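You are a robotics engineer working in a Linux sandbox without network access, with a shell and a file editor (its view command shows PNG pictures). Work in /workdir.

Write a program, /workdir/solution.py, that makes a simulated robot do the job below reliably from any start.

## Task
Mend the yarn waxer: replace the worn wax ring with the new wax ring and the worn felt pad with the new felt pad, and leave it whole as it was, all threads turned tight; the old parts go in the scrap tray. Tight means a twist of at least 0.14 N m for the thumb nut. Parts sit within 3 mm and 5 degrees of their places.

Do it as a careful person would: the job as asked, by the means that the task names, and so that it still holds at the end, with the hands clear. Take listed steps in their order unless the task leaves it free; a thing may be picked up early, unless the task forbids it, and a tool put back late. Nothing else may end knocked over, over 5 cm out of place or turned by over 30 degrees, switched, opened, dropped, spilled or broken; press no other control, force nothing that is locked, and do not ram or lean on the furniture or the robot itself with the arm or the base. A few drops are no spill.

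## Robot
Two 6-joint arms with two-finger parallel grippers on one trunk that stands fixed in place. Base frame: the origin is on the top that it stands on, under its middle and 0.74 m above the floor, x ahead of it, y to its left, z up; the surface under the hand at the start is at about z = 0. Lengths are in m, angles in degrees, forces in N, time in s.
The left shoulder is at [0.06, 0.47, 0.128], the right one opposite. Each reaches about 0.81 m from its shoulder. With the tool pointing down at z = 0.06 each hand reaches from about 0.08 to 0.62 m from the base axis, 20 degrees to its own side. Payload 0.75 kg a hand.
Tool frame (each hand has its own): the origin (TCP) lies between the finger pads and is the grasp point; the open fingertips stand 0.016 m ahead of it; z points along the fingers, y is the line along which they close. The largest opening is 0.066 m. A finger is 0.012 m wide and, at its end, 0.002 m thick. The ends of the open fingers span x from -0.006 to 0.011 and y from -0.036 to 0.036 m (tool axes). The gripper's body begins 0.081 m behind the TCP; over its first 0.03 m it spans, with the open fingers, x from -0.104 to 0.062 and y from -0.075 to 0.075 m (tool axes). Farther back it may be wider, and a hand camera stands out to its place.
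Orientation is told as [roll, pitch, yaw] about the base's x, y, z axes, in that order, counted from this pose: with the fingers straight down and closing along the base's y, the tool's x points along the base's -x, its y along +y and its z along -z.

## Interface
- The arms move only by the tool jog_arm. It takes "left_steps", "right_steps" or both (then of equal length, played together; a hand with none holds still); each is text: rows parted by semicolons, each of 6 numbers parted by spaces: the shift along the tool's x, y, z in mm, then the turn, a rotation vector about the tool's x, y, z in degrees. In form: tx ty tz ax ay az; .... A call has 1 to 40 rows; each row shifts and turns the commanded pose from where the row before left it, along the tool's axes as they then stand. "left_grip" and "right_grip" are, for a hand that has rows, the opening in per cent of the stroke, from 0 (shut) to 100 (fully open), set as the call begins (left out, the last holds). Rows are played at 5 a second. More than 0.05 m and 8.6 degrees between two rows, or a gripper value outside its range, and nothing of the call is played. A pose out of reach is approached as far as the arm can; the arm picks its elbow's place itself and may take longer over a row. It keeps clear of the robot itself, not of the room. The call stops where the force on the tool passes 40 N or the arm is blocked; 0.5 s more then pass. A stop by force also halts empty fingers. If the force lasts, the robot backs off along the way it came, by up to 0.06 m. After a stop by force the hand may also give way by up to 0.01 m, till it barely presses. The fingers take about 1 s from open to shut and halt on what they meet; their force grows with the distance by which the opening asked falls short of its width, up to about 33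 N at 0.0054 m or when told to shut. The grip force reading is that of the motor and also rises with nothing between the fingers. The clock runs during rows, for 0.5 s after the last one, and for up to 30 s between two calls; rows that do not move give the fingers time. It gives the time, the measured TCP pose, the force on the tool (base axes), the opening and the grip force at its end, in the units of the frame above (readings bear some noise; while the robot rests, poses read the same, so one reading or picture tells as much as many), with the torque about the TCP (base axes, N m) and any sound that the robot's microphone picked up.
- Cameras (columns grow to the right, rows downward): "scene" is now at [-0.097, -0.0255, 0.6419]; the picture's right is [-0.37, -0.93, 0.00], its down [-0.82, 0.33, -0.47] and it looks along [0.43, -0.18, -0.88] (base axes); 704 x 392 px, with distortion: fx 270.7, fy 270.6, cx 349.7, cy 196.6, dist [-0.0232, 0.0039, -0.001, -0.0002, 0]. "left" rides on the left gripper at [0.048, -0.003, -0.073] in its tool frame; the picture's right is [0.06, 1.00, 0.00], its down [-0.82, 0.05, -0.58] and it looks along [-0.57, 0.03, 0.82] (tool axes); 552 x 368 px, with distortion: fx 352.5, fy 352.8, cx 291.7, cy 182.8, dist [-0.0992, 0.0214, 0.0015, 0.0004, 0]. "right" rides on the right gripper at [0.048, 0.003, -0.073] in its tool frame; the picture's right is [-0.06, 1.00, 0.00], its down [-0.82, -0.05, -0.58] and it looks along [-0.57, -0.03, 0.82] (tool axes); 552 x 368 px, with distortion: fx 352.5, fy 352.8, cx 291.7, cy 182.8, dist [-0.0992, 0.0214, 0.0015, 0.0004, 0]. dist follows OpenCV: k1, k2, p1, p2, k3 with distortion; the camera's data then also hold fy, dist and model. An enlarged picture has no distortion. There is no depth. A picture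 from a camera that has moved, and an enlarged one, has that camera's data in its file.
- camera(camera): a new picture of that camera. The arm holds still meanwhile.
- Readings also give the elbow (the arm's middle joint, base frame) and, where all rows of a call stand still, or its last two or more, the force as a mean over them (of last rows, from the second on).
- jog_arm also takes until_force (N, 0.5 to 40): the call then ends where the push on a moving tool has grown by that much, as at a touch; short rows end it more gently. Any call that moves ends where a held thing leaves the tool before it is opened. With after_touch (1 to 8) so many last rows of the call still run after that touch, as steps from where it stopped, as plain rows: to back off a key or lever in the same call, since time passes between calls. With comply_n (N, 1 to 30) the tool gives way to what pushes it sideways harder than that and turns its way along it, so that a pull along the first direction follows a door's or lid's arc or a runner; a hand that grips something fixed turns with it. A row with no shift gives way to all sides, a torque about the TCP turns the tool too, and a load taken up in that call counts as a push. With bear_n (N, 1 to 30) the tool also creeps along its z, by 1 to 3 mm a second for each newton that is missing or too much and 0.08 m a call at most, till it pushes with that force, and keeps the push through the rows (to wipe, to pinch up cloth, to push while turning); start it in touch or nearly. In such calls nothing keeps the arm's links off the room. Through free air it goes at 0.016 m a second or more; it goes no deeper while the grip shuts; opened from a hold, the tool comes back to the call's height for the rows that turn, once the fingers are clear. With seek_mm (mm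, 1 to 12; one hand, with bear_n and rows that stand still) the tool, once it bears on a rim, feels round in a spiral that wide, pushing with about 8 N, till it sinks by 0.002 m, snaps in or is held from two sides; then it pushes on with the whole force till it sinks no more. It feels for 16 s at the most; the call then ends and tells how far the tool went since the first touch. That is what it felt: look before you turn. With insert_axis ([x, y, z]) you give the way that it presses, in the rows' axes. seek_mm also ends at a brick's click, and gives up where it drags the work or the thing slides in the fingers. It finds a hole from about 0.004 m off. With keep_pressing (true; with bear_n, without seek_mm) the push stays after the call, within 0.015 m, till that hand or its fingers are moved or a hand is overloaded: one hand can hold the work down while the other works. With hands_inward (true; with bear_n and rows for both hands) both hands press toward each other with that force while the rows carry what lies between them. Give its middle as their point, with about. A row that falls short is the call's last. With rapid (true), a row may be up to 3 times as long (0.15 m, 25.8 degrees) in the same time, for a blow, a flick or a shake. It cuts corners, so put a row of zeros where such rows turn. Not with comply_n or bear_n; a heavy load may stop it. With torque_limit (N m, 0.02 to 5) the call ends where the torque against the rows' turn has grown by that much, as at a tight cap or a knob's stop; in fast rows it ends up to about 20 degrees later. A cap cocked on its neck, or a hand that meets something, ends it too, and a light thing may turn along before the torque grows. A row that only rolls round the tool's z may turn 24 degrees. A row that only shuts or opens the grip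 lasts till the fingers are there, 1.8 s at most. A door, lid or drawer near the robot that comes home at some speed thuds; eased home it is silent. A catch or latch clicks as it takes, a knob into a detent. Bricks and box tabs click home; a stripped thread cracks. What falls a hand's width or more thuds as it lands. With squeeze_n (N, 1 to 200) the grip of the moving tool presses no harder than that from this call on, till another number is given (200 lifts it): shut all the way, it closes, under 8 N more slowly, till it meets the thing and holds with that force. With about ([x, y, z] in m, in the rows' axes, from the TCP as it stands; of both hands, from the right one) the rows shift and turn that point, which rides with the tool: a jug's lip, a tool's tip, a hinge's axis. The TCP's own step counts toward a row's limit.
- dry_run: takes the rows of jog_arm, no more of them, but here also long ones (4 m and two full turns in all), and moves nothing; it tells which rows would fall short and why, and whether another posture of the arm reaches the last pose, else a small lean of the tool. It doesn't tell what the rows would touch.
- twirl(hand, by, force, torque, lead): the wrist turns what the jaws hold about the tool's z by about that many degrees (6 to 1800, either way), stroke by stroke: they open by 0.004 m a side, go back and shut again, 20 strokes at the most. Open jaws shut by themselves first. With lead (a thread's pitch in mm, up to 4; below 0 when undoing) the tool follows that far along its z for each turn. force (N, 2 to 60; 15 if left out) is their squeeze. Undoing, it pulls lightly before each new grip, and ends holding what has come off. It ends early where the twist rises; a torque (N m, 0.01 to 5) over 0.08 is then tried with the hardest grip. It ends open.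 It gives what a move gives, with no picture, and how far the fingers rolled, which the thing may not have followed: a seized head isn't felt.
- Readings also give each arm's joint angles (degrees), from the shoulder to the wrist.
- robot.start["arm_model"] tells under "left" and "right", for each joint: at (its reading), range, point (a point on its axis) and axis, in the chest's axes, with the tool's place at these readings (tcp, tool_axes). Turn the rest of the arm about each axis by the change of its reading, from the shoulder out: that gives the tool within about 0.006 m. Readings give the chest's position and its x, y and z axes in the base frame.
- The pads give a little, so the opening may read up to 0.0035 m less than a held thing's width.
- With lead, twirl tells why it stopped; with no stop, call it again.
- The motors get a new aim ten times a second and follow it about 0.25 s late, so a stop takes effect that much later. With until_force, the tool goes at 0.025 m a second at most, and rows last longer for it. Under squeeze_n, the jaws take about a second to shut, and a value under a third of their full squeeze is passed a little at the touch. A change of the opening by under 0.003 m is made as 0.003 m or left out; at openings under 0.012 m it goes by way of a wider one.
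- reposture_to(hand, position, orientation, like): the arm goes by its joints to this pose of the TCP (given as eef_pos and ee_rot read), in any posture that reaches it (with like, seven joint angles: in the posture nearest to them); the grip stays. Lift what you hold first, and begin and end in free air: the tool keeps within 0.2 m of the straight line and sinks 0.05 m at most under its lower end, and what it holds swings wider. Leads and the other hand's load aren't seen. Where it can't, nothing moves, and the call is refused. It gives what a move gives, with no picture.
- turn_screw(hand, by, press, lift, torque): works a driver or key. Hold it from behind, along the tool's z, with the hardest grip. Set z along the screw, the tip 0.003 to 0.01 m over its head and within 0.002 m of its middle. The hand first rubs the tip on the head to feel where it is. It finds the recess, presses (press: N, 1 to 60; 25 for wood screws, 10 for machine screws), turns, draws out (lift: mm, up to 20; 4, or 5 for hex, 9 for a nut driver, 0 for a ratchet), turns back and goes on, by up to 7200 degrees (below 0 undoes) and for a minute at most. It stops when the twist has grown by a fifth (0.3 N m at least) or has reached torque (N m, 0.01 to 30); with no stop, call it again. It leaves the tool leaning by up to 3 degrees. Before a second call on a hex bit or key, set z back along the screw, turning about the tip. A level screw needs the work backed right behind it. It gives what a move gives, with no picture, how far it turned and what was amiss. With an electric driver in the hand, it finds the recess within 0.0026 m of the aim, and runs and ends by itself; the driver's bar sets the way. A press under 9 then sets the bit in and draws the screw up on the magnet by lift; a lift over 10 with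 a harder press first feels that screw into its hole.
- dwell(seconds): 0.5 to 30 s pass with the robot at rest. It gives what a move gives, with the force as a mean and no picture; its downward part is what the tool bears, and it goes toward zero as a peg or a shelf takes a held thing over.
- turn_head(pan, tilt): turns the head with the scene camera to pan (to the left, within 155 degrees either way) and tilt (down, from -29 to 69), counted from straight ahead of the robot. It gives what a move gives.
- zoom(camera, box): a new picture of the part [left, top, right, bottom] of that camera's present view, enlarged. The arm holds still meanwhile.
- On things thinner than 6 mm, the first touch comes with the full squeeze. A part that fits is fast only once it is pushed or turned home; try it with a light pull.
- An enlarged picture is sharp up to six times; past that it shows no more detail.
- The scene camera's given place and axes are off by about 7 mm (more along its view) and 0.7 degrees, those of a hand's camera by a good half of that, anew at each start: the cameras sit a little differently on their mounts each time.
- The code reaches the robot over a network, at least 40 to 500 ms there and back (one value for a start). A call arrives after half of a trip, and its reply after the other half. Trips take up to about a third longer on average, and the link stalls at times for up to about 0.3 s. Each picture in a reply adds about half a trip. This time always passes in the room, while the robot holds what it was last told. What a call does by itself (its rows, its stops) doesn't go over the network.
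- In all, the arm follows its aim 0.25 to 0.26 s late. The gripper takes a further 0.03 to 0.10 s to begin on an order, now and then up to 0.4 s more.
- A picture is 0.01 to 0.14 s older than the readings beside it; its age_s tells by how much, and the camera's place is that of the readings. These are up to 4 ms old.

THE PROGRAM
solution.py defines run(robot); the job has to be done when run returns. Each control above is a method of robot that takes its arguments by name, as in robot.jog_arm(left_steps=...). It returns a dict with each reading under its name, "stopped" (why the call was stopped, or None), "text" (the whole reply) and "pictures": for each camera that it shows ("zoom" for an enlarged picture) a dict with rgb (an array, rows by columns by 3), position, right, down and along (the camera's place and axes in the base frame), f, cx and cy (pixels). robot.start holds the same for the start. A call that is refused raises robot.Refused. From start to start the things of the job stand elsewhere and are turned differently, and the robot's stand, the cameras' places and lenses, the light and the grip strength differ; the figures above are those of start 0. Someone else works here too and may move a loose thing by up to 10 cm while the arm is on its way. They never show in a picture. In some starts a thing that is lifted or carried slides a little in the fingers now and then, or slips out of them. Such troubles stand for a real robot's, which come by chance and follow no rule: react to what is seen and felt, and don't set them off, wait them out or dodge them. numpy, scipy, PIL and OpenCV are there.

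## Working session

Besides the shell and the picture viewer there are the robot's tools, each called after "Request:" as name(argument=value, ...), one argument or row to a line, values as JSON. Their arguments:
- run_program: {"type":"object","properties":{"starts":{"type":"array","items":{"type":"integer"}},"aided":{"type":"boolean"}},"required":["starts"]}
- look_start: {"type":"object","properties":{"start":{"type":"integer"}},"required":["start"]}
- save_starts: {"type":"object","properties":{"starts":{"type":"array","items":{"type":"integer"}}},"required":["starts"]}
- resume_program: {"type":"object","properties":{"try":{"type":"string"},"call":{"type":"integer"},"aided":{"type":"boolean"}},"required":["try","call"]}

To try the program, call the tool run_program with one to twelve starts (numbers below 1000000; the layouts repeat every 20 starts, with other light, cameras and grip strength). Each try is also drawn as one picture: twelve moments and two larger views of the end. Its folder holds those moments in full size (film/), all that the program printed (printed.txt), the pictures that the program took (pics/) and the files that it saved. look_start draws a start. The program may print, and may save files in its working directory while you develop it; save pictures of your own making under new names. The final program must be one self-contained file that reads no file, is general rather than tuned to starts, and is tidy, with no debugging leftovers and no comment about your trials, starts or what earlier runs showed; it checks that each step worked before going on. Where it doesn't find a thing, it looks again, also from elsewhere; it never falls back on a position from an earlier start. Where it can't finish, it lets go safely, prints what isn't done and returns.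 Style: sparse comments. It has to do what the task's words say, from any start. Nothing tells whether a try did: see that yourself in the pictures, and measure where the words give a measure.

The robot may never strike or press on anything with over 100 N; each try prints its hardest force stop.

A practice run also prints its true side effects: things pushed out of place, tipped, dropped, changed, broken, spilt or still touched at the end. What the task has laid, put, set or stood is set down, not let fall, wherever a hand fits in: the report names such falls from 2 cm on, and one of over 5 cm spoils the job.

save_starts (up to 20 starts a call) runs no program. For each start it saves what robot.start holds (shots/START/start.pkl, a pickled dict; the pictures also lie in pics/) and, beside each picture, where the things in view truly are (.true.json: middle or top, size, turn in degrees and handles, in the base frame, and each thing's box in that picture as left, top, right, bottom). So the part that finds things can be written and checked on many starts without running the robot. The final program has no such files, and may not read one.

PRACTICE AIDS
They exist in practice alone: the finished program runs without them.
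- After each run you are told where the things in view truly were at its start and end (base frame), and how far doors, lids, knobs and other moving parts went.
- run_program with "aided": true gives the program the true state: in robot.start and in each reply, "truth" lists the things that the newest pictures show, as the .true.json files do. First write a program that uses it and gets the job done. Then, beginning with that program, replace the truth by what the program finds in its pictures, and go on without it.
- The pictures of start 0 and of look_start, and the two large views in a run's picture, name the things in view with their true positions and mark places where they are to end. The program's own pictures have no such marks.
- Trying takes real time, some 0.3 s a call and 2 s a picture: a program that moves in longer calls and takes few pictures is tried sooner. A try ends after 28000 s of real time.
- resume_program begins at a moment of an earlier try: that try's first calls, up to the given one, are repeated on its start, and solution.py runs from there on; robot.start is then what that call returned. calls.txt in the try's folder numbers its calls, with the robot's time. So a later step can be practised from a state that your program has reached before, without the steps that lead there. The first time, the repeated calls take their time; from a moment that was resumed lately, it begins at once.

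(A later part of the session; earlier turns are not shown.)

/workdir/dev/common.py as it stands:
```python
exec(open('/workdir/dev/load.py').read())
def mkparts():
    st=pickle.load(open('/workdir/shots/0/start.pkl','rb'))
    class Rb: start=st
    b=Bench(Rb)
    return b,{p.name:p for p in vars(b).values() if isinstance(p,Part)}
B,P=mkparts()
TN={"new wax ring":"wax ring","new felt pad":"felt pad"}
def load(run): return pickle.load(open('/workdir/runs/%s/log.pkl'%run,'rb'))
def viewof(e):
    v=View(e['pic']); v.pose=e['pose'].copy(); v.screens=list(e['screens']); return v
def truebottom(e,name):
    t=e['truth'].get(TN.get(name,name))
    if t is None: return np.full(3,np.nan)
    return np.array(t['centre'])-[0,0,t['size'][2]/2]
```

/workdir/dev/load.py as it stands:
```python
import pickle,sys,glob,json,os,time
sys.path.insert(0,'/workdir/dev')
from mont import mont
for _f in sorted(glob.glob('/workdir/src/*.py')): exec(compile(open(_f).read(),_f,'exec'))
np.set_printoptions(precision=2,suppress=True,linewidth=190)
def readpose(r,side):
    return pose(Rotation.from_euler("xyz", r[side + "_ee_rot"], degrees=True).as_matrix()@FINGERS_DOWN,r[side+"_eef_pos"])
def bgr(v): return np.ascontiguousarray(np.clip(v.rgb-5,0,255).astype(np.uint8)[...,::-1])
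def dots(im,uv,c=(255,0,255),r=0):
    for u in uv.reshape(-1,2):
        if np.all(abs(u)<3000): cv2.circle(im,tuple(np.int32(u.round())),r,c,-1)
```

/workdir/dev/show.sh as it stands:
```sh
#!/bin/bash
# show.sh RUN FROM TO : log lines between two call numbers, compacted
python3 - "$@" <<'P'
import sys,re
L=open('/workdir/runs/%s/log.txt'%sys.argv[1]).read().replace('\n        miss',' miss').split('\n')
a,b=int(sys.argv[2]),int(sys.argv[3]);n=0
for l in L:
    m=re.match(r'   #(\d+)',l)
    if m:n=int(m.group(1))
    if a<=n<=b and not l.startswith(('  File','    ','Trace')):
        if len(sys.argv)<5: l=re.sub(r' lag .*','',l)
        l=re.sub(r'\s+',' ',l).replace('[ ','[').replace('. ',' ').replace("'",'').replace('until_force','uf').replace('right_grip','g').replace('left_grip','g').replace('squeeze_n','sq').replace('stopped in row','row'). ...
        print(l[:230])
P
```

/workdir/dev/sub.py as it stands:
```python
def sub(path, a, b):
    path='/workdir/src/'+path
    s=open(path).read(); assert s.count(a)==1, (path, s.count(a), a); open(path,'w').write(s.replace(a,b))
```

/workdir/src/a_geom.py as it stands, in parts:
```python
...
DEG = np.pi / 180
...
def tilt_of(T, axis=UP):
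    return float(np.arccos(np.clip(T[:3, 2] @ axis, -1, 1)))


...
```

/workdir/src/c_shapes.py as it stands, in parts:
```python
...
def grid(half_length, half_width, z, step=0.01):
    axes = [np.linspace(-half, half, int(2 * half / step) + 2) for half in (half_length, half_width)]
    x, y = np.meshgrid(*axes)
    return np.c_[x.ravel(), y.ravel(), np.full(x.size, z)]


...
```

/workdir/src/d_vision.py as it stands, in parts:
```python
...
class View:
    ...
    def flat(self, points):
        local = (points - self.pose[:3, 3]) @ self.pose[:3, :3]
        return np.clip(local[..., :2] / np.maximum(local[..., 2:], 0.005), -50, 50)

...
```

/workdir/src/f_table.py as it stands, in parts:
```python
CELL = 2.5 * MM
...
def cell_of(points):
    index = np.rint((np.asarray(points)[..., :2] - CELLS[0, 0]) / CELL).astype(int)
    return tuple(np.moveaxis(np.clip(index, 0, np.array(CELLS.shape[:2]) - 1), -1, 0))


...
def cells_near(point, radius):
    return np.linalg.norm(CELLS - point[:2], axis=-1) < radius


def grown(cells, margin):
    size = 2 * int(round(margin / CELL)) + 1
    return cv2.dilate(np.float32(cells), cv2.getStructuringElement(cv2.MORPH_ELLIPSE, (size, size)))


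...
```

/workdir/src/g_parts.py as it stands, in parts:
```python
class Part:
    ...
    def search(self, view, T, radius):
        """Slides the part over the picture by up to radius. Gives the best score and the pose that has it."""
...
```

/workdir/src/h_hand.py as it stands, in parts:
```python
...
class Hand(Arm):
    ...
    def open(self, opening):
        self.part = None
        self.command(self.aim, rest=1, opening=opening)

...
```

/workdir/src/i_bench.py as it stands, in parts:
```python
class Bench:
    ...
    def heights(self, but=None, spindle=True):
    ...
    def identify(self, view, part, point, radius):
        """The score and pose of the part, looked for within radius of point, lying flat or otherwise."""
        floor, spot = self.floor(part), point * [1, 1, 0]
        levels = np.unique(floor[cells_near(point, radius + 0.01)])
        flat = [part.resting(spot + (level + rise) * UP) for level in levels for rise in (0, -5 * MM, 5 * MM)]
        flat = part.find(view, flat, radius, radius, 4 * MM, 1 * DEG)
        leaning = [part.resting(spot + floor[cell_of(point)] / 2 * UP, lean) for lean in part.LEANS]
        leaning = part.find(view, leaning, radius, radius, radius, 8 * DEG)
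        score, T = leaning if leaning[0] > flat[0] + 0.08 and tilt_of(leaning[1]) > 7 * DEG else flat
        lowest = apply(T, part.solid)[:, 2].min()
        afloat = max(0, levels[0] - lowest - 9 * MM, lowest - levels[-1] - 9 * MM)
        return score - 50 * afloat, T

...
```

View /workdir/runs/048_start70/film.png

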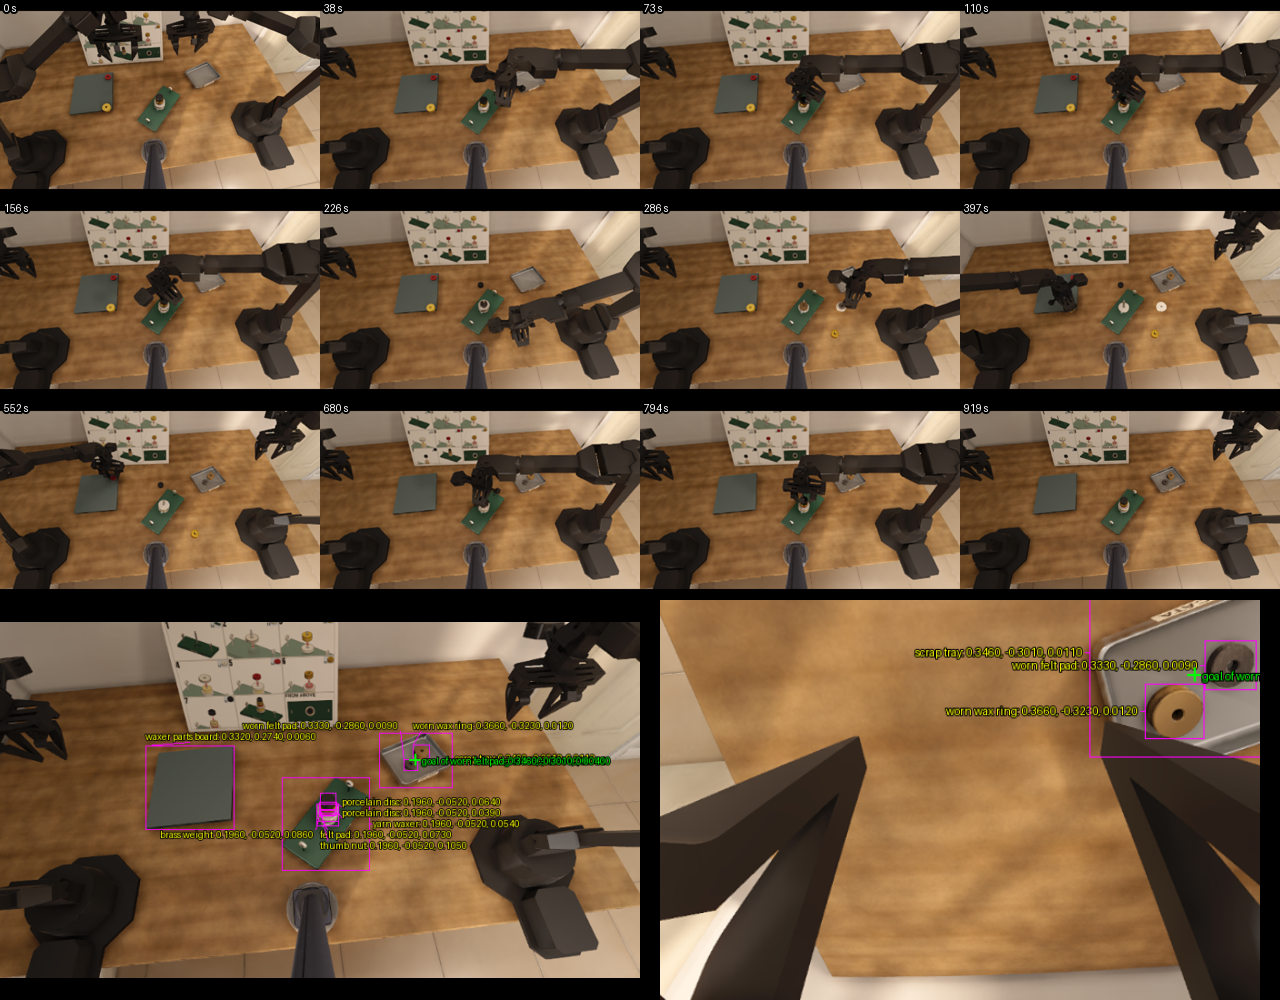

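```bash
cd /workdir && head -40 dev/v6.py; echo ----; head -40 dev/v2.py; dev/show.sh 048_start74 305 336 | cut -c1-200
```

```text
exec(open('/workdir/dev/common.py').read())
# v6.py cols size run:n,n  re-fits logged finds with the present model; one tile per (view, wide search)
cols,S=int(sys.argv[1]),int(sys.argv[2]); ims=[]; Z=float(os.environ.get('Z',1.5)); G=float(os.environ.get('G',0.7))
for arg in sys.argv[3:]:
  run,sel=arg.split(':'); best={}
  for e in load(run):
    if e['kind']=='part' and str(e['n']) in sel.split(','):
        p=P[e['name']]; v=viewof(e)
        poses=e['poses']
        if len(poses)==48: q=p.middle(poses[0]); q[2]=apply(poses[0],p.solid)[:,2].min(); poses=[p.resting(q,l) for l in p.LEANS]
        s,T=p.find(v,poses,e['radius'],*e['dev']); k=(e['n'],e['name'])
        t=e['truth'].get(TN.get(e['name'],e['name']),{})
        if s>0.35: print(run,e['n'],e['name'],e['how'],len(poses),'s %.2f (was %.2f) tilt %.1f true %s'%(s,e['score'],np.degrees(tilt_of(T)),t.get('tilt')),(p.middle(T)-t.get('centre',np.nan))*1e3)
        if k not in best or s>best[k][0]: best[k]=(s,T,e,v,p)
  for s,T,e,v,p in best.values():
    im=(255*(bgr(v)/255.)**G).astype(np.uint8)
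    uv=v.pixels(apply(T,p.solid)); c=(uv.min(0)+uv.max(0))/2; k=S/(Z*np.ptp(uv,axis=0).max())
    M=np.array([[k,0,S/2-k*c[0]],[0,k,S/2-k*c[1]]]); im=cv2.warpAffine(im,M,(S,S),flags=cv2.INTER_CUBIC)
    for pts,_ in p.lines(v,T):
        if len(pts): dots(im,v.pixels(pts[v.shows(pts)])*k+M[:,2],(255,0,255) if 'new felt' not in p.name else (0,255,0),1)
    cv2.putText(im,'%s %d %.2f t%.0f'%(run[9:],e['n'],s,np.degrees(tilt_of(T))),(3,14),0,.5,(255,255,0),1); ims.append(im)
mont(ims,cols,'pics/m.png')
----
exec(open('/workdir/dev/common.py').read())
cols=int(sys.argv[1]); ims=[]
for arg in sys.argv[2:]:
  run,sel=arg.split(':'); last={}
  for e in load(run):
    if e['kind']=='waxer' and str(e['n']) in sel.split(','): last[e['n']]=e
  for e in last.values():
    v=viewof(e); im=bgr(v).copy()
    for _,pts,_ in waxer_contours(v,{P[n]:h for n,h in e['stack'].items()})(e['T'],2): dots(im,v.pixels(pts[v.shows(pts)]),(255,0,255),1)
    dots(im,v.pixels(apply(e['T'],[[0,0,STUD_TOP]])),(0,255,255),2)
    cv2.putText(im,'%s %d %s'%(run[9:],e['n'],e['ok']),(3,14),0,.5,(255,255,0),1); ims.append(cv2.resize(im,(int(im.shape[1]*368/im.shape[0]),368)))
mont(ims,cols,'pics/m.png')
 #305 camera {camera: right}
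 waxer[305] True share 0.98 [176.6 -93.5 -0.1] tilt 0.05 -true 
 find[305] find_on_spindle porcelain disc 16 score 0.59 at [176.4 -93.3 59.5] moved [-0.1 0.2 -0.5] tilt 1 -true [nan nan nan]
install new felt pad (after #305)
fetch new felt pad (after #305)
pick left new felt pad (after #305)
 #306 r [66.3 -307.6 -55 1.7 -0.7 72.9] p [297.8 -464.9 206.8] F [-3.2 0.2 -3.2] tz 0.00 w 65.8/0.2 miss [-1.6 2.6 -2.4]
 #307 l [-72.9 -291.9 61.1 -1.2 2.3 59.7] {g: 100.0} p [237.7 153.8 156.6] F [-2.2 3.8 -2.3] tz 0.01 w 66.0/0.2 miss [-0.2 7.7 1.3]
 #308 l [-1.8 -2.4 74 0.8 0.1 -1 ] {uf: 20} p [238.3 145.6 88.1] F [-0.4 -0.9 2.4] tz -0.01 w 66.0/0.1 miss [-0.5 -0.9 1.5]
 #309 camera {camera: left}
 find[309] identify new felt pad 3 score 1.01 at [252.9 131 12 ] moved [-0.3 -1.1 -0 ] tilt 1 -true [nan nan nan]
 find[309] identify new felt pad 66 score 1.01 at [253.2 131.1 11.9] moved [0.1 -2.6 0.6] tilt 4 -true [nan nan nan]
close_on left new felt pad (after #309)
 #310 l [-25.1 3.8 33.7 0.7 -1.1 -1.2] {uf: 20, g: 72.16} p [251 129.2 50.2] F [-2.2 4.7 0.6] tz -0.01 w 48.0/0.0 miss [0.2 0.1 0 ]
 #311 camera {camera: left}
 find[311] measure new felt pad 1 score 1.08 at [253.3 131 12 ] moved [0.4 -0.1 -0 ] tilt 2 -true [nan nan nan]
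 #312 l [5.8 0.6 11.4 -0.2 0 0.3] {uf: 12} p [251.3 129.7 42.1] F [1.2 -1.9 1.2] tz 0.05 w 48.0/0.1 miss [0 0.3 -0.1]
 #313 l [-0.3 0.1 5.2 -0.1 -0 0.3] {uf: 12} p [251.2 130.2 36.9] F [0.2 -0.6 2.5] tz 0.06 w 48.0/0.0 miss [-0.3 0.8 0.2]
 #314 l [-1.6 -0 4.5 -0.1 0.1 0.1] {uf: 12} p [251.9 129.3 33 ] F [0.3 0.4 1.9] tz 0.03 w 48.0/0.0 miss [0.2 -0 1.3]
 #315 l [0 0 0 0 0 0.] {sq: 1.8, g: 0.0} p [251.8 130.1 30.9] F [-2.8 3.9 0.8] tz 0.05 w 30.4/1.4 
 #316 l [0 0 0 0 0 0.] {g: 58.55} p [251.9 130.1 30.8] F [-0.4 1.1 1.2] tz 0.01 w 38.4/0.2 
 #317 l [0 0 0 0 0 0.] {sq: 2.07, g: 0.0} p [251.1 130.2 30.9] F [-1.5 2.7 2.1] tz 0.04 w 28.2/3.9 
 #318 l [-5.2 -1.9 -30.8 0.2 -1.4 0.2] p [251.5 128.8 51 ] F [0.3 -0.5 -4.2] tz 0.00 w 28.2/4.1 miss [0.7 -1.2 0.2]
 #319 camera {camera: left}
 find[319] measure_hold new felt pad 15 score 1.00 at [254.5 128.4 29 ] moved [0.7 -1.3 -2.9] tilt 7 -true [nan nan nan]
 find[319] measure_hold new felt pad 1 score 0.84 at [254.3 129.7 31 ] moved [0.4 0 -0.9] tilt 3 -true [nan nan nan]
set_down left (after #319)
 #320 l [-3.8 -6 -104.5 0.5 0 0.9] p [250.9 126.9 155.1] F [1 -1 -3.5] tz 0.02 w 28.2/3.5 miss [0.7 -1.2 -0.7]
 #321 l [-62.4 -104.1 7.4 -0.6 9.8 -74.2] p [271 -0.3 158 ] F [-4.3 8.6 -3.5] tz -0.03 w 28.2/3.7 miss [0.1 -0.5 0 ]
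 #322 l [-15.4 -1.3 102.5 -0.3 -0.1 -1.6] {uf: 20} p [269.5 1 58.5] F [0.3 -1.2 2 ] tz -0.03 w 28.2/4.0 miss [-1.5 1.2 0 ]
 #323 camera {camera: left}
 find[323] measure_hold new felt pad 15 score 0.98 at [268.2 1.3 34.6] moved [-0 0.3 -0 ] tilt 4 -true [nan nan nan]
 find[323] measure_hold new felt pad 1 score 0.94 at [268.2 1.1 34.9] moved [-0.1 0 0.3] tilt 2 -true [nan nan nan]
 #324 l [-6.3 -1.1 20.3 2.1 -0.2 0.2] {uf: 10} p [270.1 1.9 32.8] F [2 -4.1 1.4] tz -0.02 w 28.2/3.8 miss [-1 1.4 -4.5]
 #325 l [-1.3 -1.8 5.2 0.5 -0.1 0.2] {uf: 10} p [270.6 1.6 30 ] F [-1.8 4.2 1 ] tz 0.00 w 28.2/4.5 miss [-0.5 1.1 2.7]
 #326 l [-2.5 -1.2 14.4 0.3 -0.1 0 ] {uf: 10} p [272.5 -2 19 ] F [1.1 -2 6.5] tz -0.01 w 28.1/3.8 miss [1.1 -2.6 3.7]
 #327 l [-1.7 2.9 13.6 -0.9 0.1 -0.3] {uf: 10} p [272.3 -0.3 18.9] F [-2.7 4.4 -0.1] tz 0.01 w 28.2/3.6 STOP touch miss [1 -0.8 13.6]
 #328 l [-2 3.5 21.1 -1.3 0.3 -0.4] {uf: 10} p [272.3 -0 20.3] F [-3.2 7.9 -0.6] tz 0.01 w 28.1/3.4 STOP touch miss [1.1 -0.5 15 ]
 #329 l [0.6 -0.8 -4.9 0.3 -0 0.1] p [273 -1 24.8] F [-2.7 4.4 0.2] tz 0.01 w 28.1/4.0 miss [0.8 -1 2.5]
 #330 l [-0.3 -0.3 0.3 -0.7 -0 -0.5] p [273.8 -1.5 26.3] F [-3.6 7 -0.3] tz 0.03 w 28.1/3.8 
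 #331 l [0 0 0 0 0 0.] {g: 66.11} p [274.2 -1.9 26 ] F [-2.5 4.8 0.3] tz -0.04 w 44.2/0.1 
 #332 l [1.6 -2.1 -28.6 0.8 -0.1 0.3] p [275.7 -1.4 39.8] F [0 -0.7 -2.5] tz 0.03 w 44.2/0.1 miss [-0.5 1 -6.1]
 #333 l [17.6 4.8 -105.4 -1.3 0.6 1.3] p [276.5 -4.2 157.4] F [-3.3 6.7 -1.5] tz 0.02 w 44.2/0.1 miss [0.9 -3.3 -0.6]
pick right new felt pad (after #333)
 #334 l [-98.6 451.2 -63.4 5 -11.5 15.6] p [291 459.7 211.5] F [3.9 -1.1 0.5] tz 0.01 w 44.2/0.1 miss [-6.6 -3.4 1.8]
 #335 r [-165.7 402 64.3 -1 1.3 -60.6] {g: 100.0} p [262.3 -12.5 152.2] F [-4 -7.2 -2.5] tz -0.01 w 65.8/0.1 miss [1.1 1.8 -3 ]
 #336 r [5.5 -2.3 82.5 -0.2 0.4 0.3] {uf: 20} p [261.2 -13.7 75.3] F [1.2 1.7 2.3] tz 0.00 w 65.8/0.0 miss [-0.1 0.7 1.4]
```

```bash
cd /workdir && python3 dev/v6.py 4 320 048_start74:337,342,354,356; ls runs/048_start74/pics | sed -n 1,5p; ls runs/048_start74/pics | grep -E '^(33[5-9]|34[0-9]|35[0-6])'
```

```text
048_start74 337 new felt pad identify 3 s 0.79 (was 0.79) tilt 1.0 true None [nan nan nan]
048_start74 337 new felt pad identify 66 s 1.04 (was 1.04) tilt 23.0 true None [nan nan nan]
048_start74 342 new felt pad measure 1 s 0.42 (was 0.42) tilt 24.6 true None [nan nan nan]
048_start74 354 new felt pad identify 3 s 0.75 (was 0.75) tilt 1.0 true None [nan nan nan]
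048_start74 354 new felt pad identify 66 s 0.94 (was 0.94) tilt 6.8 true None [nan nan nan]
048_start74 356 new felt pad measure 1 s 0.86 (was 0.86) tilt 2.1 true None [nan nan nan]
000_left.json
000_left.png
000_right.json
000_right.png
000_scene.json
349_right.json
349_right.png
353_left.json
353_left.png
355_left.json
355_left.png
```

View /workdir/pics/m.png

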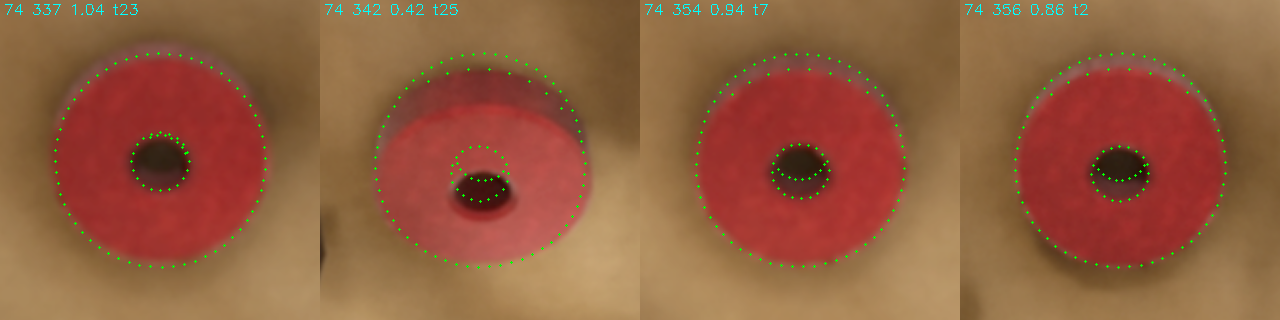

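```bash
cd /workdir && cat dev/common.py; cat > dev/leans.py <<'P'
import re,glob,sys
for f in sorted(sum((glob.glob('/workdir/runs/%s*/log.txt'%a) for a in sys.argv[1:]),[])):
    L=[l for l in open(f) if ' identify ' in l]
    for a,b in zip(L[::2],L[1::2]):
        g=lambda l:re.search(r'find\[(\d+)\] identify (.*?) \d+ score (\S+) at \[(.*?)\].*tilt (\d+) -true \[(.*?)\]',l).groups()
        A,B=g(a),g(b)
        if float(B[2])>float(A[2])+0.08 and int(B[4])>7 and float(B[2])>0.55:
            print(f.split('/')[-2],A[0],A[1],'flat',A[2],'lean',B[2],'tilt',B[4],'at',' '.join(B[3].split()),'| flat-true',' '.join(A[5].split()),'| lean-true',' '.join(B[5].split()))
P
python3 dev/leans.py 04 039 038 037 | cut -c1-200
```

```text
exec(open('/workdir/dev/load.py').read())
def mkparts():
    st=pickle.load(open('/workdir/shots/0/start.pkl','rb'))
    class Rb: start=st
    b=Bench(Rb)
    return b,{p.name:p for p in vars(b).values() if isinstance(p,Part)}
B,P=mkparts()
TN={"new wax ring":"wax ring","new felt pad":"felt pad"}
def load(run): return pickle.load(open('/workdir/runs/%s/log.pkl'%run,'rb'))
def viewof(e):
    v=View(e['pic']); v.pose=e['pose'].copy(); v.screens=list(e['screens']); return v
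def truebottom(e,name):
    t=e['truth'].get(TN.get(name,name))
    if t is None: return np.full(3,np.nan)
    return np.array(t['centre'])-[0,0,t['size'][2]/2]
039_start12 23 new felt pad flat 0.57 lean 1.18 tilt 38 at 234.1 276.1 4.1 | flat-true -1.4 4.6 2.4 | lean-true 2.4 7.7 -5.4
039_start12 327 new felt pad flat 0.81 lean 1.17 tilt 33 at 235.1 275.7 6.3 | flat-true 2.9 7.9 -3.4 | lean-true 2.7 7.7 -2.9
039_start4 396 new felt pad flat 0.79 lean 1.02 tilt 8 at 160.5 55.3 -1.3 | flat-true 0.3 3. -2.2 | lean-true 0.2 2.8 -1.9
039_start7 244 worn wax ring flat 0.27 lean 0.65 tilt 25 at 225.6 -420.9 10.4 | flat-true -7.8 -7.6 -0.3 | lean-true -7.7 -8.1 -1.3
039_start7 248 worn wax ring flat 0.36 lean 0.64 tilt 14 at 226. -418.2 5.2 | flat-true -6.2 -5.8 -5.7 | lean-true -5.9 -5.6 -6.
039_start7 261 worn wax ring flat 0.25 lean 0.58 tilt 26 at 227.7 -423.6 7.4 | flat-true -8.5 -5.7 2.5 | lean-true -5.7 -10.2 -4.4
039_start7 264 worn wax ring flat 0.33 lean 0.63 tilt 19 at 226.6 -421.1 6.9 | flat-true -4.6 -6.6 -7.4 | lean-true -5.8 -6.9 -4.5
041_start15 37 worn felt pad flat 0.21 lean 0.76 tilt 35 at 289.4 -23.6 13.5 | flat-true 39.7 460.8 0.2 | lean-true 49.7 460. 8.2
041_start15 37 worn felt pad flat 0.15 lean 0.75 tilt 35 at 121.9 4.7 7.2 | flat-true -120.3 482.7 -1.7 | lean-true -117.8 488.2 1.9
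041_start15 37 worn felt pad flat 0.12 lean 0.64 tilt 36 at 169.1 -0.3 6.9 | flat-true -84.4 488.4 -8.5 | lean-true -70.6 483.3 1.6
041_start15 37 worn felt pad flat 0.12 lean 0.64 tilt 35 at 173.4 0.4 6.1 | flat-true -46.2 479.9 -5.6 | lean-true -66.3 484. 0.8
041_start15 37 worn felt pad flat 0.21 lean 0.79 tilt 34 at 294.4 -16.3 8.2 | flat-true 40.6 453.6 4.9 | lean-true 54.7 467.2 2.9
042_start11 325 new felt pad flat 0.86 lean 1.03 tilt 8 at 249.1 22.7 -1.6 | flat-true -1. -0.5 -1.2 | lean-true -0.9 0.1 -2.2
042_start14 157 porcelain disc flat 0.29 lean 0.91 tilt 37 at 409. 47. -5.3 | flat-true 285. 231.1 -4.8 | lean-true 284.6 226.3 -6.6
042_start14 157 porcelain disc flat 0.19 lean 0.70 tilt 28 at 121.1 55.9 17.4 | flat-true -3.3 252.9 -1.6 | lean-true -5.6 236.9 16.4
042_start14 159 porcelain disc flat 0.47 lean 0.66 tilt 80 at 123.8 -177.5 9.2 | flat-true -4.2 -1. 5.8 | lean-true -4.3 -2.8 5.
042_start14 159 porcelain disc flat 0.12 lean 0.57 tilt 101 at 218.7 -308.7 26.6 | flat-true 91.1 -148.4 -1.7 | lean-true 91.6 -134.2 20.8
042_start14 159 porcelain disc flat 0.31 lean 0.58 tilt 29 at 120.6 69.1 8.9 | flat-true -5.9 248.1 10.8 | lean-true -5.9 250.2 7.9
042_start14 161 porcelain disc flat 0.33 lean 0.64 tilt 39 at 401.6 74.8 0.4 | flat-true 289.9 252.9 -3.1 | lean-true 277.5 253.8 -1.1
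042_start14 161 porcelain disc flat 0.07 lean 0.59 tilt 33 at 283.9 48.8 5.5 | flat-true 171.2 253.1 0.5 | lean-true 157.4 230.3 4.3
042_start14 164 porcelain disc flat 0.52 lean 0.74 tilt 25 at 176.7 -126.4 9.6 | flat-true 50.3 52.3 17.5 | lean-true 49.6 50.7 8.7
042_start14 164 porcelain disc flat 0.49 lean 0.69 tilt 25 at 175.1 -110.7 17.8 | flat-true 50.5 50.3 16.4 | lean-true 48.1 66.4 16.9
042_start14 164 porcelain disc flat 0.37 lean 0.59 tilt 26 at 170.8 -90. 28.5 | flat-true 48.3 75.3 12. | lean-true 43.9 87. 27.6
042_start14 167 porcelain disc flat 0.20 lean 0.75 tilt 56 at 286.6 -333.4 31.9 | flat-true 175.1 -151.7 0.9 | lean-true 163.4 -154.6 29.4
042_start14 167 porcelain disc flat 0.15 lean 0.87 tilt 45 at 295.1 -410.3 22.7 | flat-true 175.6 -247.5 -2.6 | lean-true 171.3 -231.4 20.9
042_start14 167 porcelain disc flat 0.17 lean 0.64 tilt 86 at 223.4 -314.6 23.7 | flat-true 91.3 -147.8 6.8 | lean-true 96.6 -131.1 18.9
042_start14 167 porcelain disc flat 0.15 lean 0.68 tilt 43 at 286.7 -356.9 34.8 | flat-true 172.7 -193.2 3. | lean-true 162.8 -177.9 33.1
042_start14 167 porcelain disc flat 0.11 lean 0.67 tilt 63 at 218.3 -430.5 37.4 | flat-true 89. -240.7 8.3 | lean-true 91.1 -255.5 34.4
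042_start14 293 porcelain disc flat 0.08 lean 0.98 tilt 66 at 292.2 -388.1 33.9 | flat-true 172.5 -245.4 -5.3 | lean-true 169.3 -208.2 30.7
042_start16 324 new felt pad flat 0.77 lean 0.97 tilt 8 at 218.7 -36.3 -2.4 | flat-true 6.2 2.8 -2.1 | lean-true 6.3 3.2 -2.9
042_start19 362 new felt pad flat 0.82 lean 0.93 tilt 24 at 265.7 242. 6.6 | flat-true 2. 9. -1.6 | lean-true 5. 6.8 -6.3
043_start20 316 new felt pad flat 0.54 lean 0.94 tilt 53 at 184.4 210. 1.6 | flat-true 2.5 3.4 0.1 | lean-true 6.9 7.1 -10.7
043_start20 319 new felt pad flat 0.28 lean 1.02 tilt 52 at 180.4 203.4 10.5 | flat-true 5.5 0.3 -11.2 | lean-true 2.8 1. -1.8
043_start21 330 new felt pad flat 0.86 lean 1.00 tilt 25 at 281.7 6.1 -3.1 | flat-true 2.8 -1.2 -0.9 | lean-true 4.6 1.6 -4.1
043_start24 319 new felt pad flat 0.86 lean 1.07 tilt 8 at 160.8 53.6 -3.2 | flat-true -2.8 2.2 -3.4 | lean-true -2.7 2.2 -3.8
044_start27 216 worn wax ring flat 0.72 lean 1.04 tilt 11 at 239.3 -404.7 7.2 | flat-true -4.2 -7.3 -7.3 | lean-true -7.2 -3.9 -0.9
044_start27 492 worn wax ring flat 0.70 lean 1.03 tilt 10 at 238.7 -404.8 8. | flat-true -4.9 -7.5 -6.7 | lean-true -7.9 -4.1 -0.2
044_start29 220 worn wax ring flat 0.54 lean 0.87 tilt 34 at 284.2 -323.8 -0.3 | flat-true 1.4 -3.3 1.9 | lean-true 12.2 1.3 -10.6
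044_start29 223 worn wax ring flat 0.41 lean 0.89 tilt 17 at 271.5 -326.6 9.3 | flat-true 8.2 -0. -7.8 | lean-true 2.3 -1.6 -0.1
044_start32 18 new felt pad flat 0.59 lean 1.20 tilt 38 at 233.6 276.4 3.9 | flat-true -0.5 6.1 -0.7 | lean-true 1.8 8. -5.5
044_start32 317 new felt pad flat 0.77 lean 1.15 tilt 34 at 235.9 275.3 8.1 | flat-true 4.8 7.4 -2. | lean-true 4.4 7.2 -1.2
044_start33 17 new wax ring flat 0.36 lean 1.03 tilt 34 at 226.4 172.9 11.1 | flat-true -11.2 -0.7 7.3 | lean-true -7.1 1.6 0.7
044_start33 263 new wax ring flat 0.17 lean 0.72 tilt 40 at 230.9 173.7 11.8 | flat-true -4.1 3. -4.5 | lean-true -3.2 2.5 0.9
045_start33 17 new wax ring flat 0.37 lean 1.07 tilt 35 at 226.6 172.8 10.4 | flat-true -4.4 3.2 -5.4 | lean-true -6.9 1.6 0.
045_start33 243 new wax ring flat 0.18 lean 0.71 tilt 40 at 230.7 173.7 11.7 | flat-true -9.1 2.6 -2.6 | lean-true -3.4 2.4 0.8
045_start43 347 new felt pad flat 0.79 lean 1.05 tilt 8 at 140.4 -15.1 -1.5 | flat-true 1.5 1.9 -0.6 | lean-true 2. 2.4 -2.1
045_start44 338 new felt pad flat 0.82 lean 0.94 tilt 8 at 118.8 66.9 -1.3 | flat-true -1.6 -1. 2.2 | lean-true -2. 1.3 -1.9
045_start53 17 new wax ring flat 0.42 lean 1.06 tilt 34 at 225.3 172.5 12.1 | flat-true -12. -1.1 7.8 | lean-true -8.1 1.1 1.7
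045_start53 262 new wax ring flat 0.21 lean 0.77 tilt 41 at 230.6 173.2 12.4 | flat-true -3.1 2.9 -5.4 | lean-true -3.7 2.1 1.4
046_start113 17 new wax ring flat 0.39 lean 0.92 tilt 34 at 226.5 172.2 11.9 | flat-true -9.5 -0.6 5.3 | lean-true -6.9 0.8 1.6
046_start113 250 new wax ring flat 0.16 lean 0.75 tilt 39 at 230.6 172. 11.4 | flat-true 1.3 1. 0.4 | lean-true -3.4 0.7 0.7
046_start133 17 new wax ring flat 0.39 lean 0.98 tilt 34 at 227.5 172.5 12.1 | flat-true -1.6 3.7 -6.9 | lean-true -6. 1.1 1.8
046_start133 135 thumb nut flat 0.57 lean 0.74 tilt 179 at 437.7 -89. 18.8 | flat-true -4.5 4.3 -0.4 | lean-true -2.1 3.9 -0.7
046_start133 163 brass weight flat 0.20 lean 0.84 tilt 91 at 281.9 42.1 17.1 | flat-true 4.3 0. -12.1 | lean-true -3.5 2.8 0.9
046_start133 264 new wax ring flat 0.13 lean 0.76 tilt 37 at 230.3 172.2 11.8 | flat-true 1. 1.9 1. | lean-true -3.5 1.1 1.2
046_start133 414 brass weight flat 0.34 lean 0.90 tilt 90 at 276. 55.9 14.9 | flat-true 0.7 2.5 -4.2 | lean-true -0.3 3.4 -1.1
046_start133 428 brass weight flat 0.20 lean 0.86 tilt 89 at 276.1 57.7 15.2 | flat-true 7.1 3.4 -8.2 | lean-true -0.5 5. -0.6
046_start133 431 brass weight flat 0.32 lean 1.03 tilt 90 at 276.7 56.5 15.3 | flat-true -0.3 12.5 -13.8 | lean-true 0.2 3.9 -0.7
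046_start133 486 thumb nut flat 0.55 lean 0.65 tilt 177 at 441.1 -89.7 20.6 | flat-true 2.7 4.7 -5.9 | lean-true 1.5 3.5 1.1
046_start133 510 thumb nut flat 0.20 lean 0.79 tilt 95 at 238.3 -121.6 17.7 | flat-true 4.6 13.4 -12.9 | lean-true 0.5 2.3 1.8
046_start33 17 new wax ring flat 0.33 lean 1.07 tilt 35 at 227. 173.2 10.2 | flat-true -2.8 4.3 -7.8 | lean-true -6.6 1.9 -0.2
046_start33 250 new wax ring flat 0.17 lean 0.71 tilt 40 at 230.1 173.2 12. | flat-true -5.9 2.1 -4.3 | lean-true -4.1 2. 1.1
046_start73 17 new wax ring flat 0.35 lean 1.07 tilt 34 at 224.6 170.7 12.2 | flat-true -13.7 -3.3 9.6 | lean-true -8.9 -0.7 1.9
046_start73 261 new wax ring flat 0.23 lean 0.90 tilt 40 at 229.4 172.7 12. | flat-true -3.7 2. -6.2 | lean-true -4.7 1.4 1.1
046_start93 17 new wax ring flat 0.36 lean 1.02 tilt 34 at 225.3 171.2 11.1 | flat-true -13.4 -3.1 9.4 | lean-true -8.2 -0.2 0.7
046_start93 259 new wax ring flat 0.17 lean 0.70 tilt 40 at 226.9 169.7 11.6 | flat-true -17.9 -1.7 1. | lean-true -7.2 -1.4 0.8
047_start153 17 new wax ring flat 0.36 lean 0.93 tilt 33 at 224.6 171.7 13.1 | flat-true -3.2 3.4 -8.3 | lean-true -8.8 0.2 2.8
047_start153 259 new wax ring flat 0.20 lean 0.82 tilt 39 at 229.7 172.1 12.2 | flat-true -1. 1.3 1.9 | lean-true -4.4 0.9 1.4
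047_start52 18 new felt pad flat 0.64 lean 1.16 tilt 38 at 237.1 277. 3.2 | flat-true 4. 7.3 -3.6 | lean-true 5.3 8.6 -6.3
047_start52 341 new felt pad flat 0.81 lean 1.20 tilt 34 at 236.9 274. 8.2 | flat-true 4.7 6.2 -1.7 | lean-true 4.4 6.1 -1.1
047_start61 334 new felt pad flat 0.87 lean 1.07 tilt 8 at 280.2 8.2 -4.2 | flat-true 1.5 -1.5 -0.5 | lean-true 2.8 0.7 -4.7
048_start64 374 new felt pad flat 0.81 lean 1.03 tilt 8 at 160.9 58.8 -1.7 | flat-true nan nan nan | lean-true nan nan nan
048_start65 308 new felt pad flat 0.75 lean 1.12 tilt 21 at 412.2 248.1 9.9 | flat-true nan nan nan | lean-true nan nan nan
048_start72 18 new felt pad flat 0.63 lean 1.18 tilt 37 at 235.6 277.8 1.9 | flat-true nan nan nan | lean-true nan nan nan
048_start72 321 new felt pad flat 0.78 lean 1.13 tilt 35 at 236.9 275.6 8.5 | flat-true nan nan nan | lean-true nan nan nan
048_start74 337 new felt pad flat 0.79 lean 1.04 tilt 23 at 274.2 0.8 -4.9 | flat-true nan nan nan | lean-true nan nan nan
```

```bash
cd /workdir && python3 - <<'P'
exec(open('/workdir/dev/sub.py').read())
sub('f_table.py', '''def grown(cells, margin):''', '''def levels_near(heights, point, radius):
    return np.unique(heights[cell_of(point + grid(radius, radius, 0, CELL))])


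def grown(cells, margin):''')
sub('i_bench.py', '''        """The score and pose of the part, looked for within radius of point, lying flat or otherwise."""
        floor, spot = self.floor(part), point * [1, 1, 0]
        levels = np.unique(floor[cells_near(point, radius + 0.01)])
''', '''        """The score and pose of the part, looked for within radius of point. A slant is doubted without a prop."""
        floor, spot = self.floor(part), point * [1, 1, 0]
        levels = levels_near(floor, point, radius + 0.01)
''')
sub('i_bench.py', '''        score, T = leaning if leaning[0] > flat[0] + 0.08 and tilt_of(leaning[1]) > 7 * DEG else flat
''', '''        tilt, props = tilt_of(leaning[1]), levels_near(self.heights(but=part), leaning[1][:3, 3], part.radius + 0.012)
        doubt = 0.08 if tilt > 60 * DEG or len(props) > 1 else 0.35
        score, T = leaning if leaning[0] > flat[0] + doubt and tilt > 7 * DEG else flat
''')
P
awk 'length>120' src/*.py; grep -n -E '^(pick|install|close_on)|identify' runs/048_start70/log.txt | sed -n 1,60p | cut -c1-170
```

```text
38:  find[17] identify new wax ring 6 score 1.00 at [226.9 194.5   8.1] moved [1.1 1.4 8.1] tilt 0 -true [nan nan nan]
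39:  find[17] identify new wax ring 66 score 0.98 at [228.4 195.9   5.5] moved [ 2.6  0.1 -6.6] tilt 5 -true [nan nan nan]
44:  find[18] identify new felt pad 6 score 0.92 at [403.5 191.8  10.7] moved [-1.   0.5 10.7] tilt 2 -true [nan nan nan]
45:  find[18] identify new felt pad 66 score 0.74 at [407.5 193.5  15. ] moved [3.  0.7 3.7] tilt 82 -true [nan nan nan]
200:close_on right brass weight    (after #108)
259:close_on right porcelain disc    (after #134)
312:pick right worn felt pad  (after #158)
318:  find[161] identify worn felt pad 6 score 0.56 at [ 198.2 -234.3    9.7] moved [-1.  -3.1  9.7] tilt 1 -true [nan nan nan]
319:  find[161] identify worn felt pad 66 score 0.64 at [ 198.7 -234.3    9.5] moved [-0.5 -4.7 -0.3] tilt 6 -true [nan nan nan]
320:close_on right worn felt pad    (after #161)
376:  find[186] identify worn felt pad 3 score 0.92 at [ 332.7 -284.8    5.4] moved [-3.3 -4.9  1.4] tilt 0 -true [nan nan nan]
377:  find[186] identify worn felt pad 66 score 0.93 at [ 334.1 -284.2    3.4] moved [-1.9 -5.9 -3.9] tilt 6 -true [nan nan nan]
388:close_on right worn wax ring    (after #189)
456:  find[219] identify worn wax ring 3 score 0.79 at [ 367.9 -321.4    2.1] moved [-1.4 -1.7 -1.9] tilt 1 -true [nan nan nan]
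457:  find[219] identify worn wax ring 66 score 0.92 at [ 369.7 -321.     0.7] moved [ 0.4 -4.1 -7.4] tilt 6 -true [nan nan nan]
458:install new wax ring (after #219)
460:pick left new wax ring  (after #219)
468:  find[223] identify new wax ring 6 score 1.09 at [226.2 191.4  11.5] moved [-0.8 -3.1 11.5] tilt 1 -true [nan nan nan]
469:  find[223] identify new wax ring 66 score 1.08 at [226.4 191.3  11.4] moved [-0.5 -5.9 -0.7] tilt 2 -true [nan nan nan]
470:close_on left new wax ring    (after #223)
511:pick right new wax ring  (after #243)
519:  find[247] identify new wax ring 3 score 0.92 at [310.2   1.7  -0.8] moved [ 0.8  0.7 -0.8] tilt 0 -true [nan nan nan]
520:  find[247] identify new wax ring 66 score 1.06 at [310.2   2.1  -0.5] moved [ 0.8 -1.7 -6.7] tilt 5 -true [nan nan nan]
521:close_on right new wax ring    (after #247)
581:install new wax ring (after #274)
589:install porcelain disc (after #276)
591:pick right porcelain disc  (after #276)
597:  find[279] identify porcelain disc 3 score 1.03 at [ 198.1 -234.5   -0.6] moved [-1.2 -3.3 -0.6] tilt 1 -true [nan nan nan]
598:  find[279] identify porcelain disc 66 score 1.14 at [ 198.4 -234.    -1.4] moved [-0.9 -4.4 -9.3] tilt 5 -true [nan nan nan]
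599:close_on right porcelain disc    (after #279)
657:install porcelain disc (after #305)
665:install new felt pad (after #307)
667:pick left new felt pad  (after #307)
675:  find[311] identify new felt pad 6 score 0.87 at [405.6 189.1   9.4] moved [ 2.2 -2.7  9.4] tilt 1 -true [nan nan nan]
676:  find[311] identify new felt pad 66 score 1.05 at [406.3 188.8   8.8] moved [ 3.  -4.5 -2.5] tilt 7 -true [nan nan nan]
677:close_on left new felt pad    (after #311)
722:pick right new felt pad  (after #334)
730:  find[338] identify new felt pad 3 score 0.99 at [309.    1.5   1.3] moved [-0.4  2.1  1.3] tilt 1 -true [nan nan nan]
731:  find[338] identify new felt pad 66 score 1.02 at [309.2   2.    1. ] moved [-0.2  1.  -4.3] tilt 4 -true [nan nan nan]
732:close_on right new felt pad    (after #338)
795:install new felt pad (after #367)
803:install brass weight (after #369)
805:pick right brass weight  (after #369)
811:  find[372] identify brass weight 3 score 0.87 at [  70.8 -176.2   -0.5] moved [ 1.  -5.4 -0.5] tilt 0 -true [nan nan nan]
812:  find[372] identify brass weight 66 score 0.97 at [  71.  -176.1    0.2] moved [ 1.2 -8.  -5.3] tilt 5 -true [nan nan nan]
813:close_on right brass weight    (after #372)
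867:install brass weight (after #396)
878:pick right thumb nut  (after #398)
884:  find[401] identify thumb nut 3 score 1.01 at [337.  -53.3   1.5] moved [-2.9 -3.   1.5] tilt 0 -true [nan nan nan]
885:  find[401] identify thumb nut 67 score 1.01 at [336.9 -53.4   1.8] moved [-3.1 -6.3 -0.9] tilt 1 -true [nan nan nan]
886:close_on right thumb nut    (after #401)
1124:  find[540] identify worn felt pad 3 score 0.83 at [ 332.8 -284.     4. ] moved [ 0.2  0.8 -0. ] tilt 1 -true [nan nan nan]
1125:  find[540] identify worn felt pad 66 score 0.86 at [ 332.8 -284.5    4.7] moved [ 0.1 -1.2 -2.6] tilt 5 -true [nan nan nan]
1132:  find[542] identify worn wax ring 3 score 0.78 at [ 366.1 -321.6    4.1] moved [-1.7 -0.1  0.1] tilt 1 -true [nan nan nan]
1133:  find[542] identify worn wax ring 66 score 0.89 at [ 369.3 -321.3    1.3] moved [ 1.5 -2.6 -6.9] tilt 7 -true [nan nan nan]
```

```bash
cd /workdir && dev/show.sh 048_start70 222 230 | cut -c1-200; dev/show.sh 048_start70 310 320 | cut -c1-200
```

```text
 #222 l [8 2 76.3 1.3 1.6 -1.3] {uf: 20} p [215.8 202 88.2] F [0.8 -1 1.5] tz -0.03 w 66.0/0.1 miss [-0.6 -2.1 0.3]
 #223 camera {camera: left}
 find[223] identify new wax ring 6 score 1.09 at [226.2 191.4 11.5] moved [-0.8 -3.1 11.5] tilt 1 -true [nan nan nan]
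 find[223] identify new wax ring 66 score 1.08 at [226.4 191.3 11.4] moved [-0.5 -5.9 -0.7] tilt 2 -true [nan nan nan]
close_on left new wax ring (after #223)
 #224 l [-24.5 -1 28.6 -1 -1.3 0.8] {uf: 20, g: 81.69} p [224.6 183.2 56.6] F [-1.8 3.6 0.6] tz -0.02 w 54.0/0.1 miss [-0.7 -1.2 0.1]
 #225 camera {camera: left}
 find[225] measure new wax ring 1 score 1.03 at [226.3 191.4 11.8] moved [0.1 0 0.3] tilt 2 -true [nan nan nan]
 #226 l [6.8 3 10.3 0.5 -0.1 -1.1] {uf: 12} p [226.1 185.8 49.9] F [0.2 -0.9 2.4] tz -0.03 w 54.0/0.1 miss [0.5 1.1 1 ]
 #227 l [-0.3 -0.3 11.9 0.2 -0.3 0.2] {uf: 12} p [226.4 184.4 38.7] F [0.6 -1.8 1.9] tz -0.04 w 54.0/0.1 miss [0.4 -0.1 0.7]
 #228 l [0.4 -0.2 5.6 -0.5 0.2 0.6] {uf: 12} p [226.5 184 32.8] F [0.8 -0.5 3.6] tz 0.01 w 54.0/0.0 miss [0.4 -0.5 -0.2]
 #229 l [0 0 0 0 0 0.] {sq: 16, g: 0.0} p [225.7 184.4 31.4] F [0.5 -1.3 8.2] tz 0.00 w 37.2/16.2 
 #230 l [-7.9 -1 -30.4 0.1 -1.8 0.1] p [226.5 183.4 52.3] F [0.2 -0.7 -3.3] tz 0.03 w 37.2/16.3 miss [1.1 -0.9 0.9]
 #310 l [-0.8 1.4 65.2 1.1 -0.4 -0.7] {uf: 20} p [384.9 186.3 89.2] F [0.8 -1.1 2.8] tz -0.03 w 66.0/0.1 miss [1.1 0.3 2.4]
 #311 camera {camera: left}
 find[311] identify new felt pad 6 score 0.87 at [405.6 189.1 9.4] moved [2.2 -2.7 9.4] tilt 1 -true [nan nan nan]
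 find[311] identify new felt pad 66 score 1.05 at [406.3 188.8 8.8] moved [3 -4.5 -2.5] tilt 7 -true [nan nan nan]
close_on left new felt pad (after #311)
 #312 l [-15.7 1.9 42.4 3 -5.2 14.4] {uf: 20, g: 72.16} p [403.3 185.4 46.8] F [-1.6 1.2 1.4] tz 0.06 w 48.3/0.0 miss [-1.8 -0 -0.9]
 #313 camera {camera: left}
 find[313] measure new felt pad 1 score 1.09 at [405.7 189.1 9.8] moved [-0.6 0.3 1 ] tilt 6 -true [nan nan nan]
 #314 l [-5.5 -3.5 1.8 -1.9 0.7 0.8] {uf: 12} p [406.7 185 41.8] F [-5 4.2 -0.6] tz 0.03 w 48.3/0.0 miss [0.9 0.7 1.3]
 #315 l [3.4 0.1 9.2 0.3 0.4 -0.8] {uf: 12} p [407.3 181.6 38.1] F [1.1 -1.2 1.2] tz -0.04 w 48.3/0.0 miss [0.9 -2.7 3 ]
 #316 l [1.5 3.5 7.7 -0.3 0.4 -0.5] {uf: 12} p [406.1 183.8 29.6] F [1.2 -0.8 2.6] tz 0.02 w 48.3/0.0 miss [-0.9 -0.4 -0.5]
 #317 l [0 0 0 0 0 0.] {sq: 1.8, g: 0.0} p [406.3 182.8 29.3] F [0.5 -1 7.1] tz 0.07 w 45.3/2.9 
 #318 l [-1.6 -0.7 -4.1 0.2 -0.4 -0 ] p [404.5 182.9 29.5] F [-1.3 1.2 0 ] tz -0.03 w 42.6/0.0 miss [-1.8 0.1 -0.8]
 #319 l [0 0 0 0 0 0.] {g: 58.55} p [404.5 182.6 29.5] F [-0.1 -1 0.2] tz 0.06 w 37.2/0.6 
 #320 l [0 0 0 0 0 0.] {sq: 2.07, g: 0.0} p [404.5 181.3 29.7] F [1.3 -2.9 1.8] tz 0.04 w 27.3/3.1 
```

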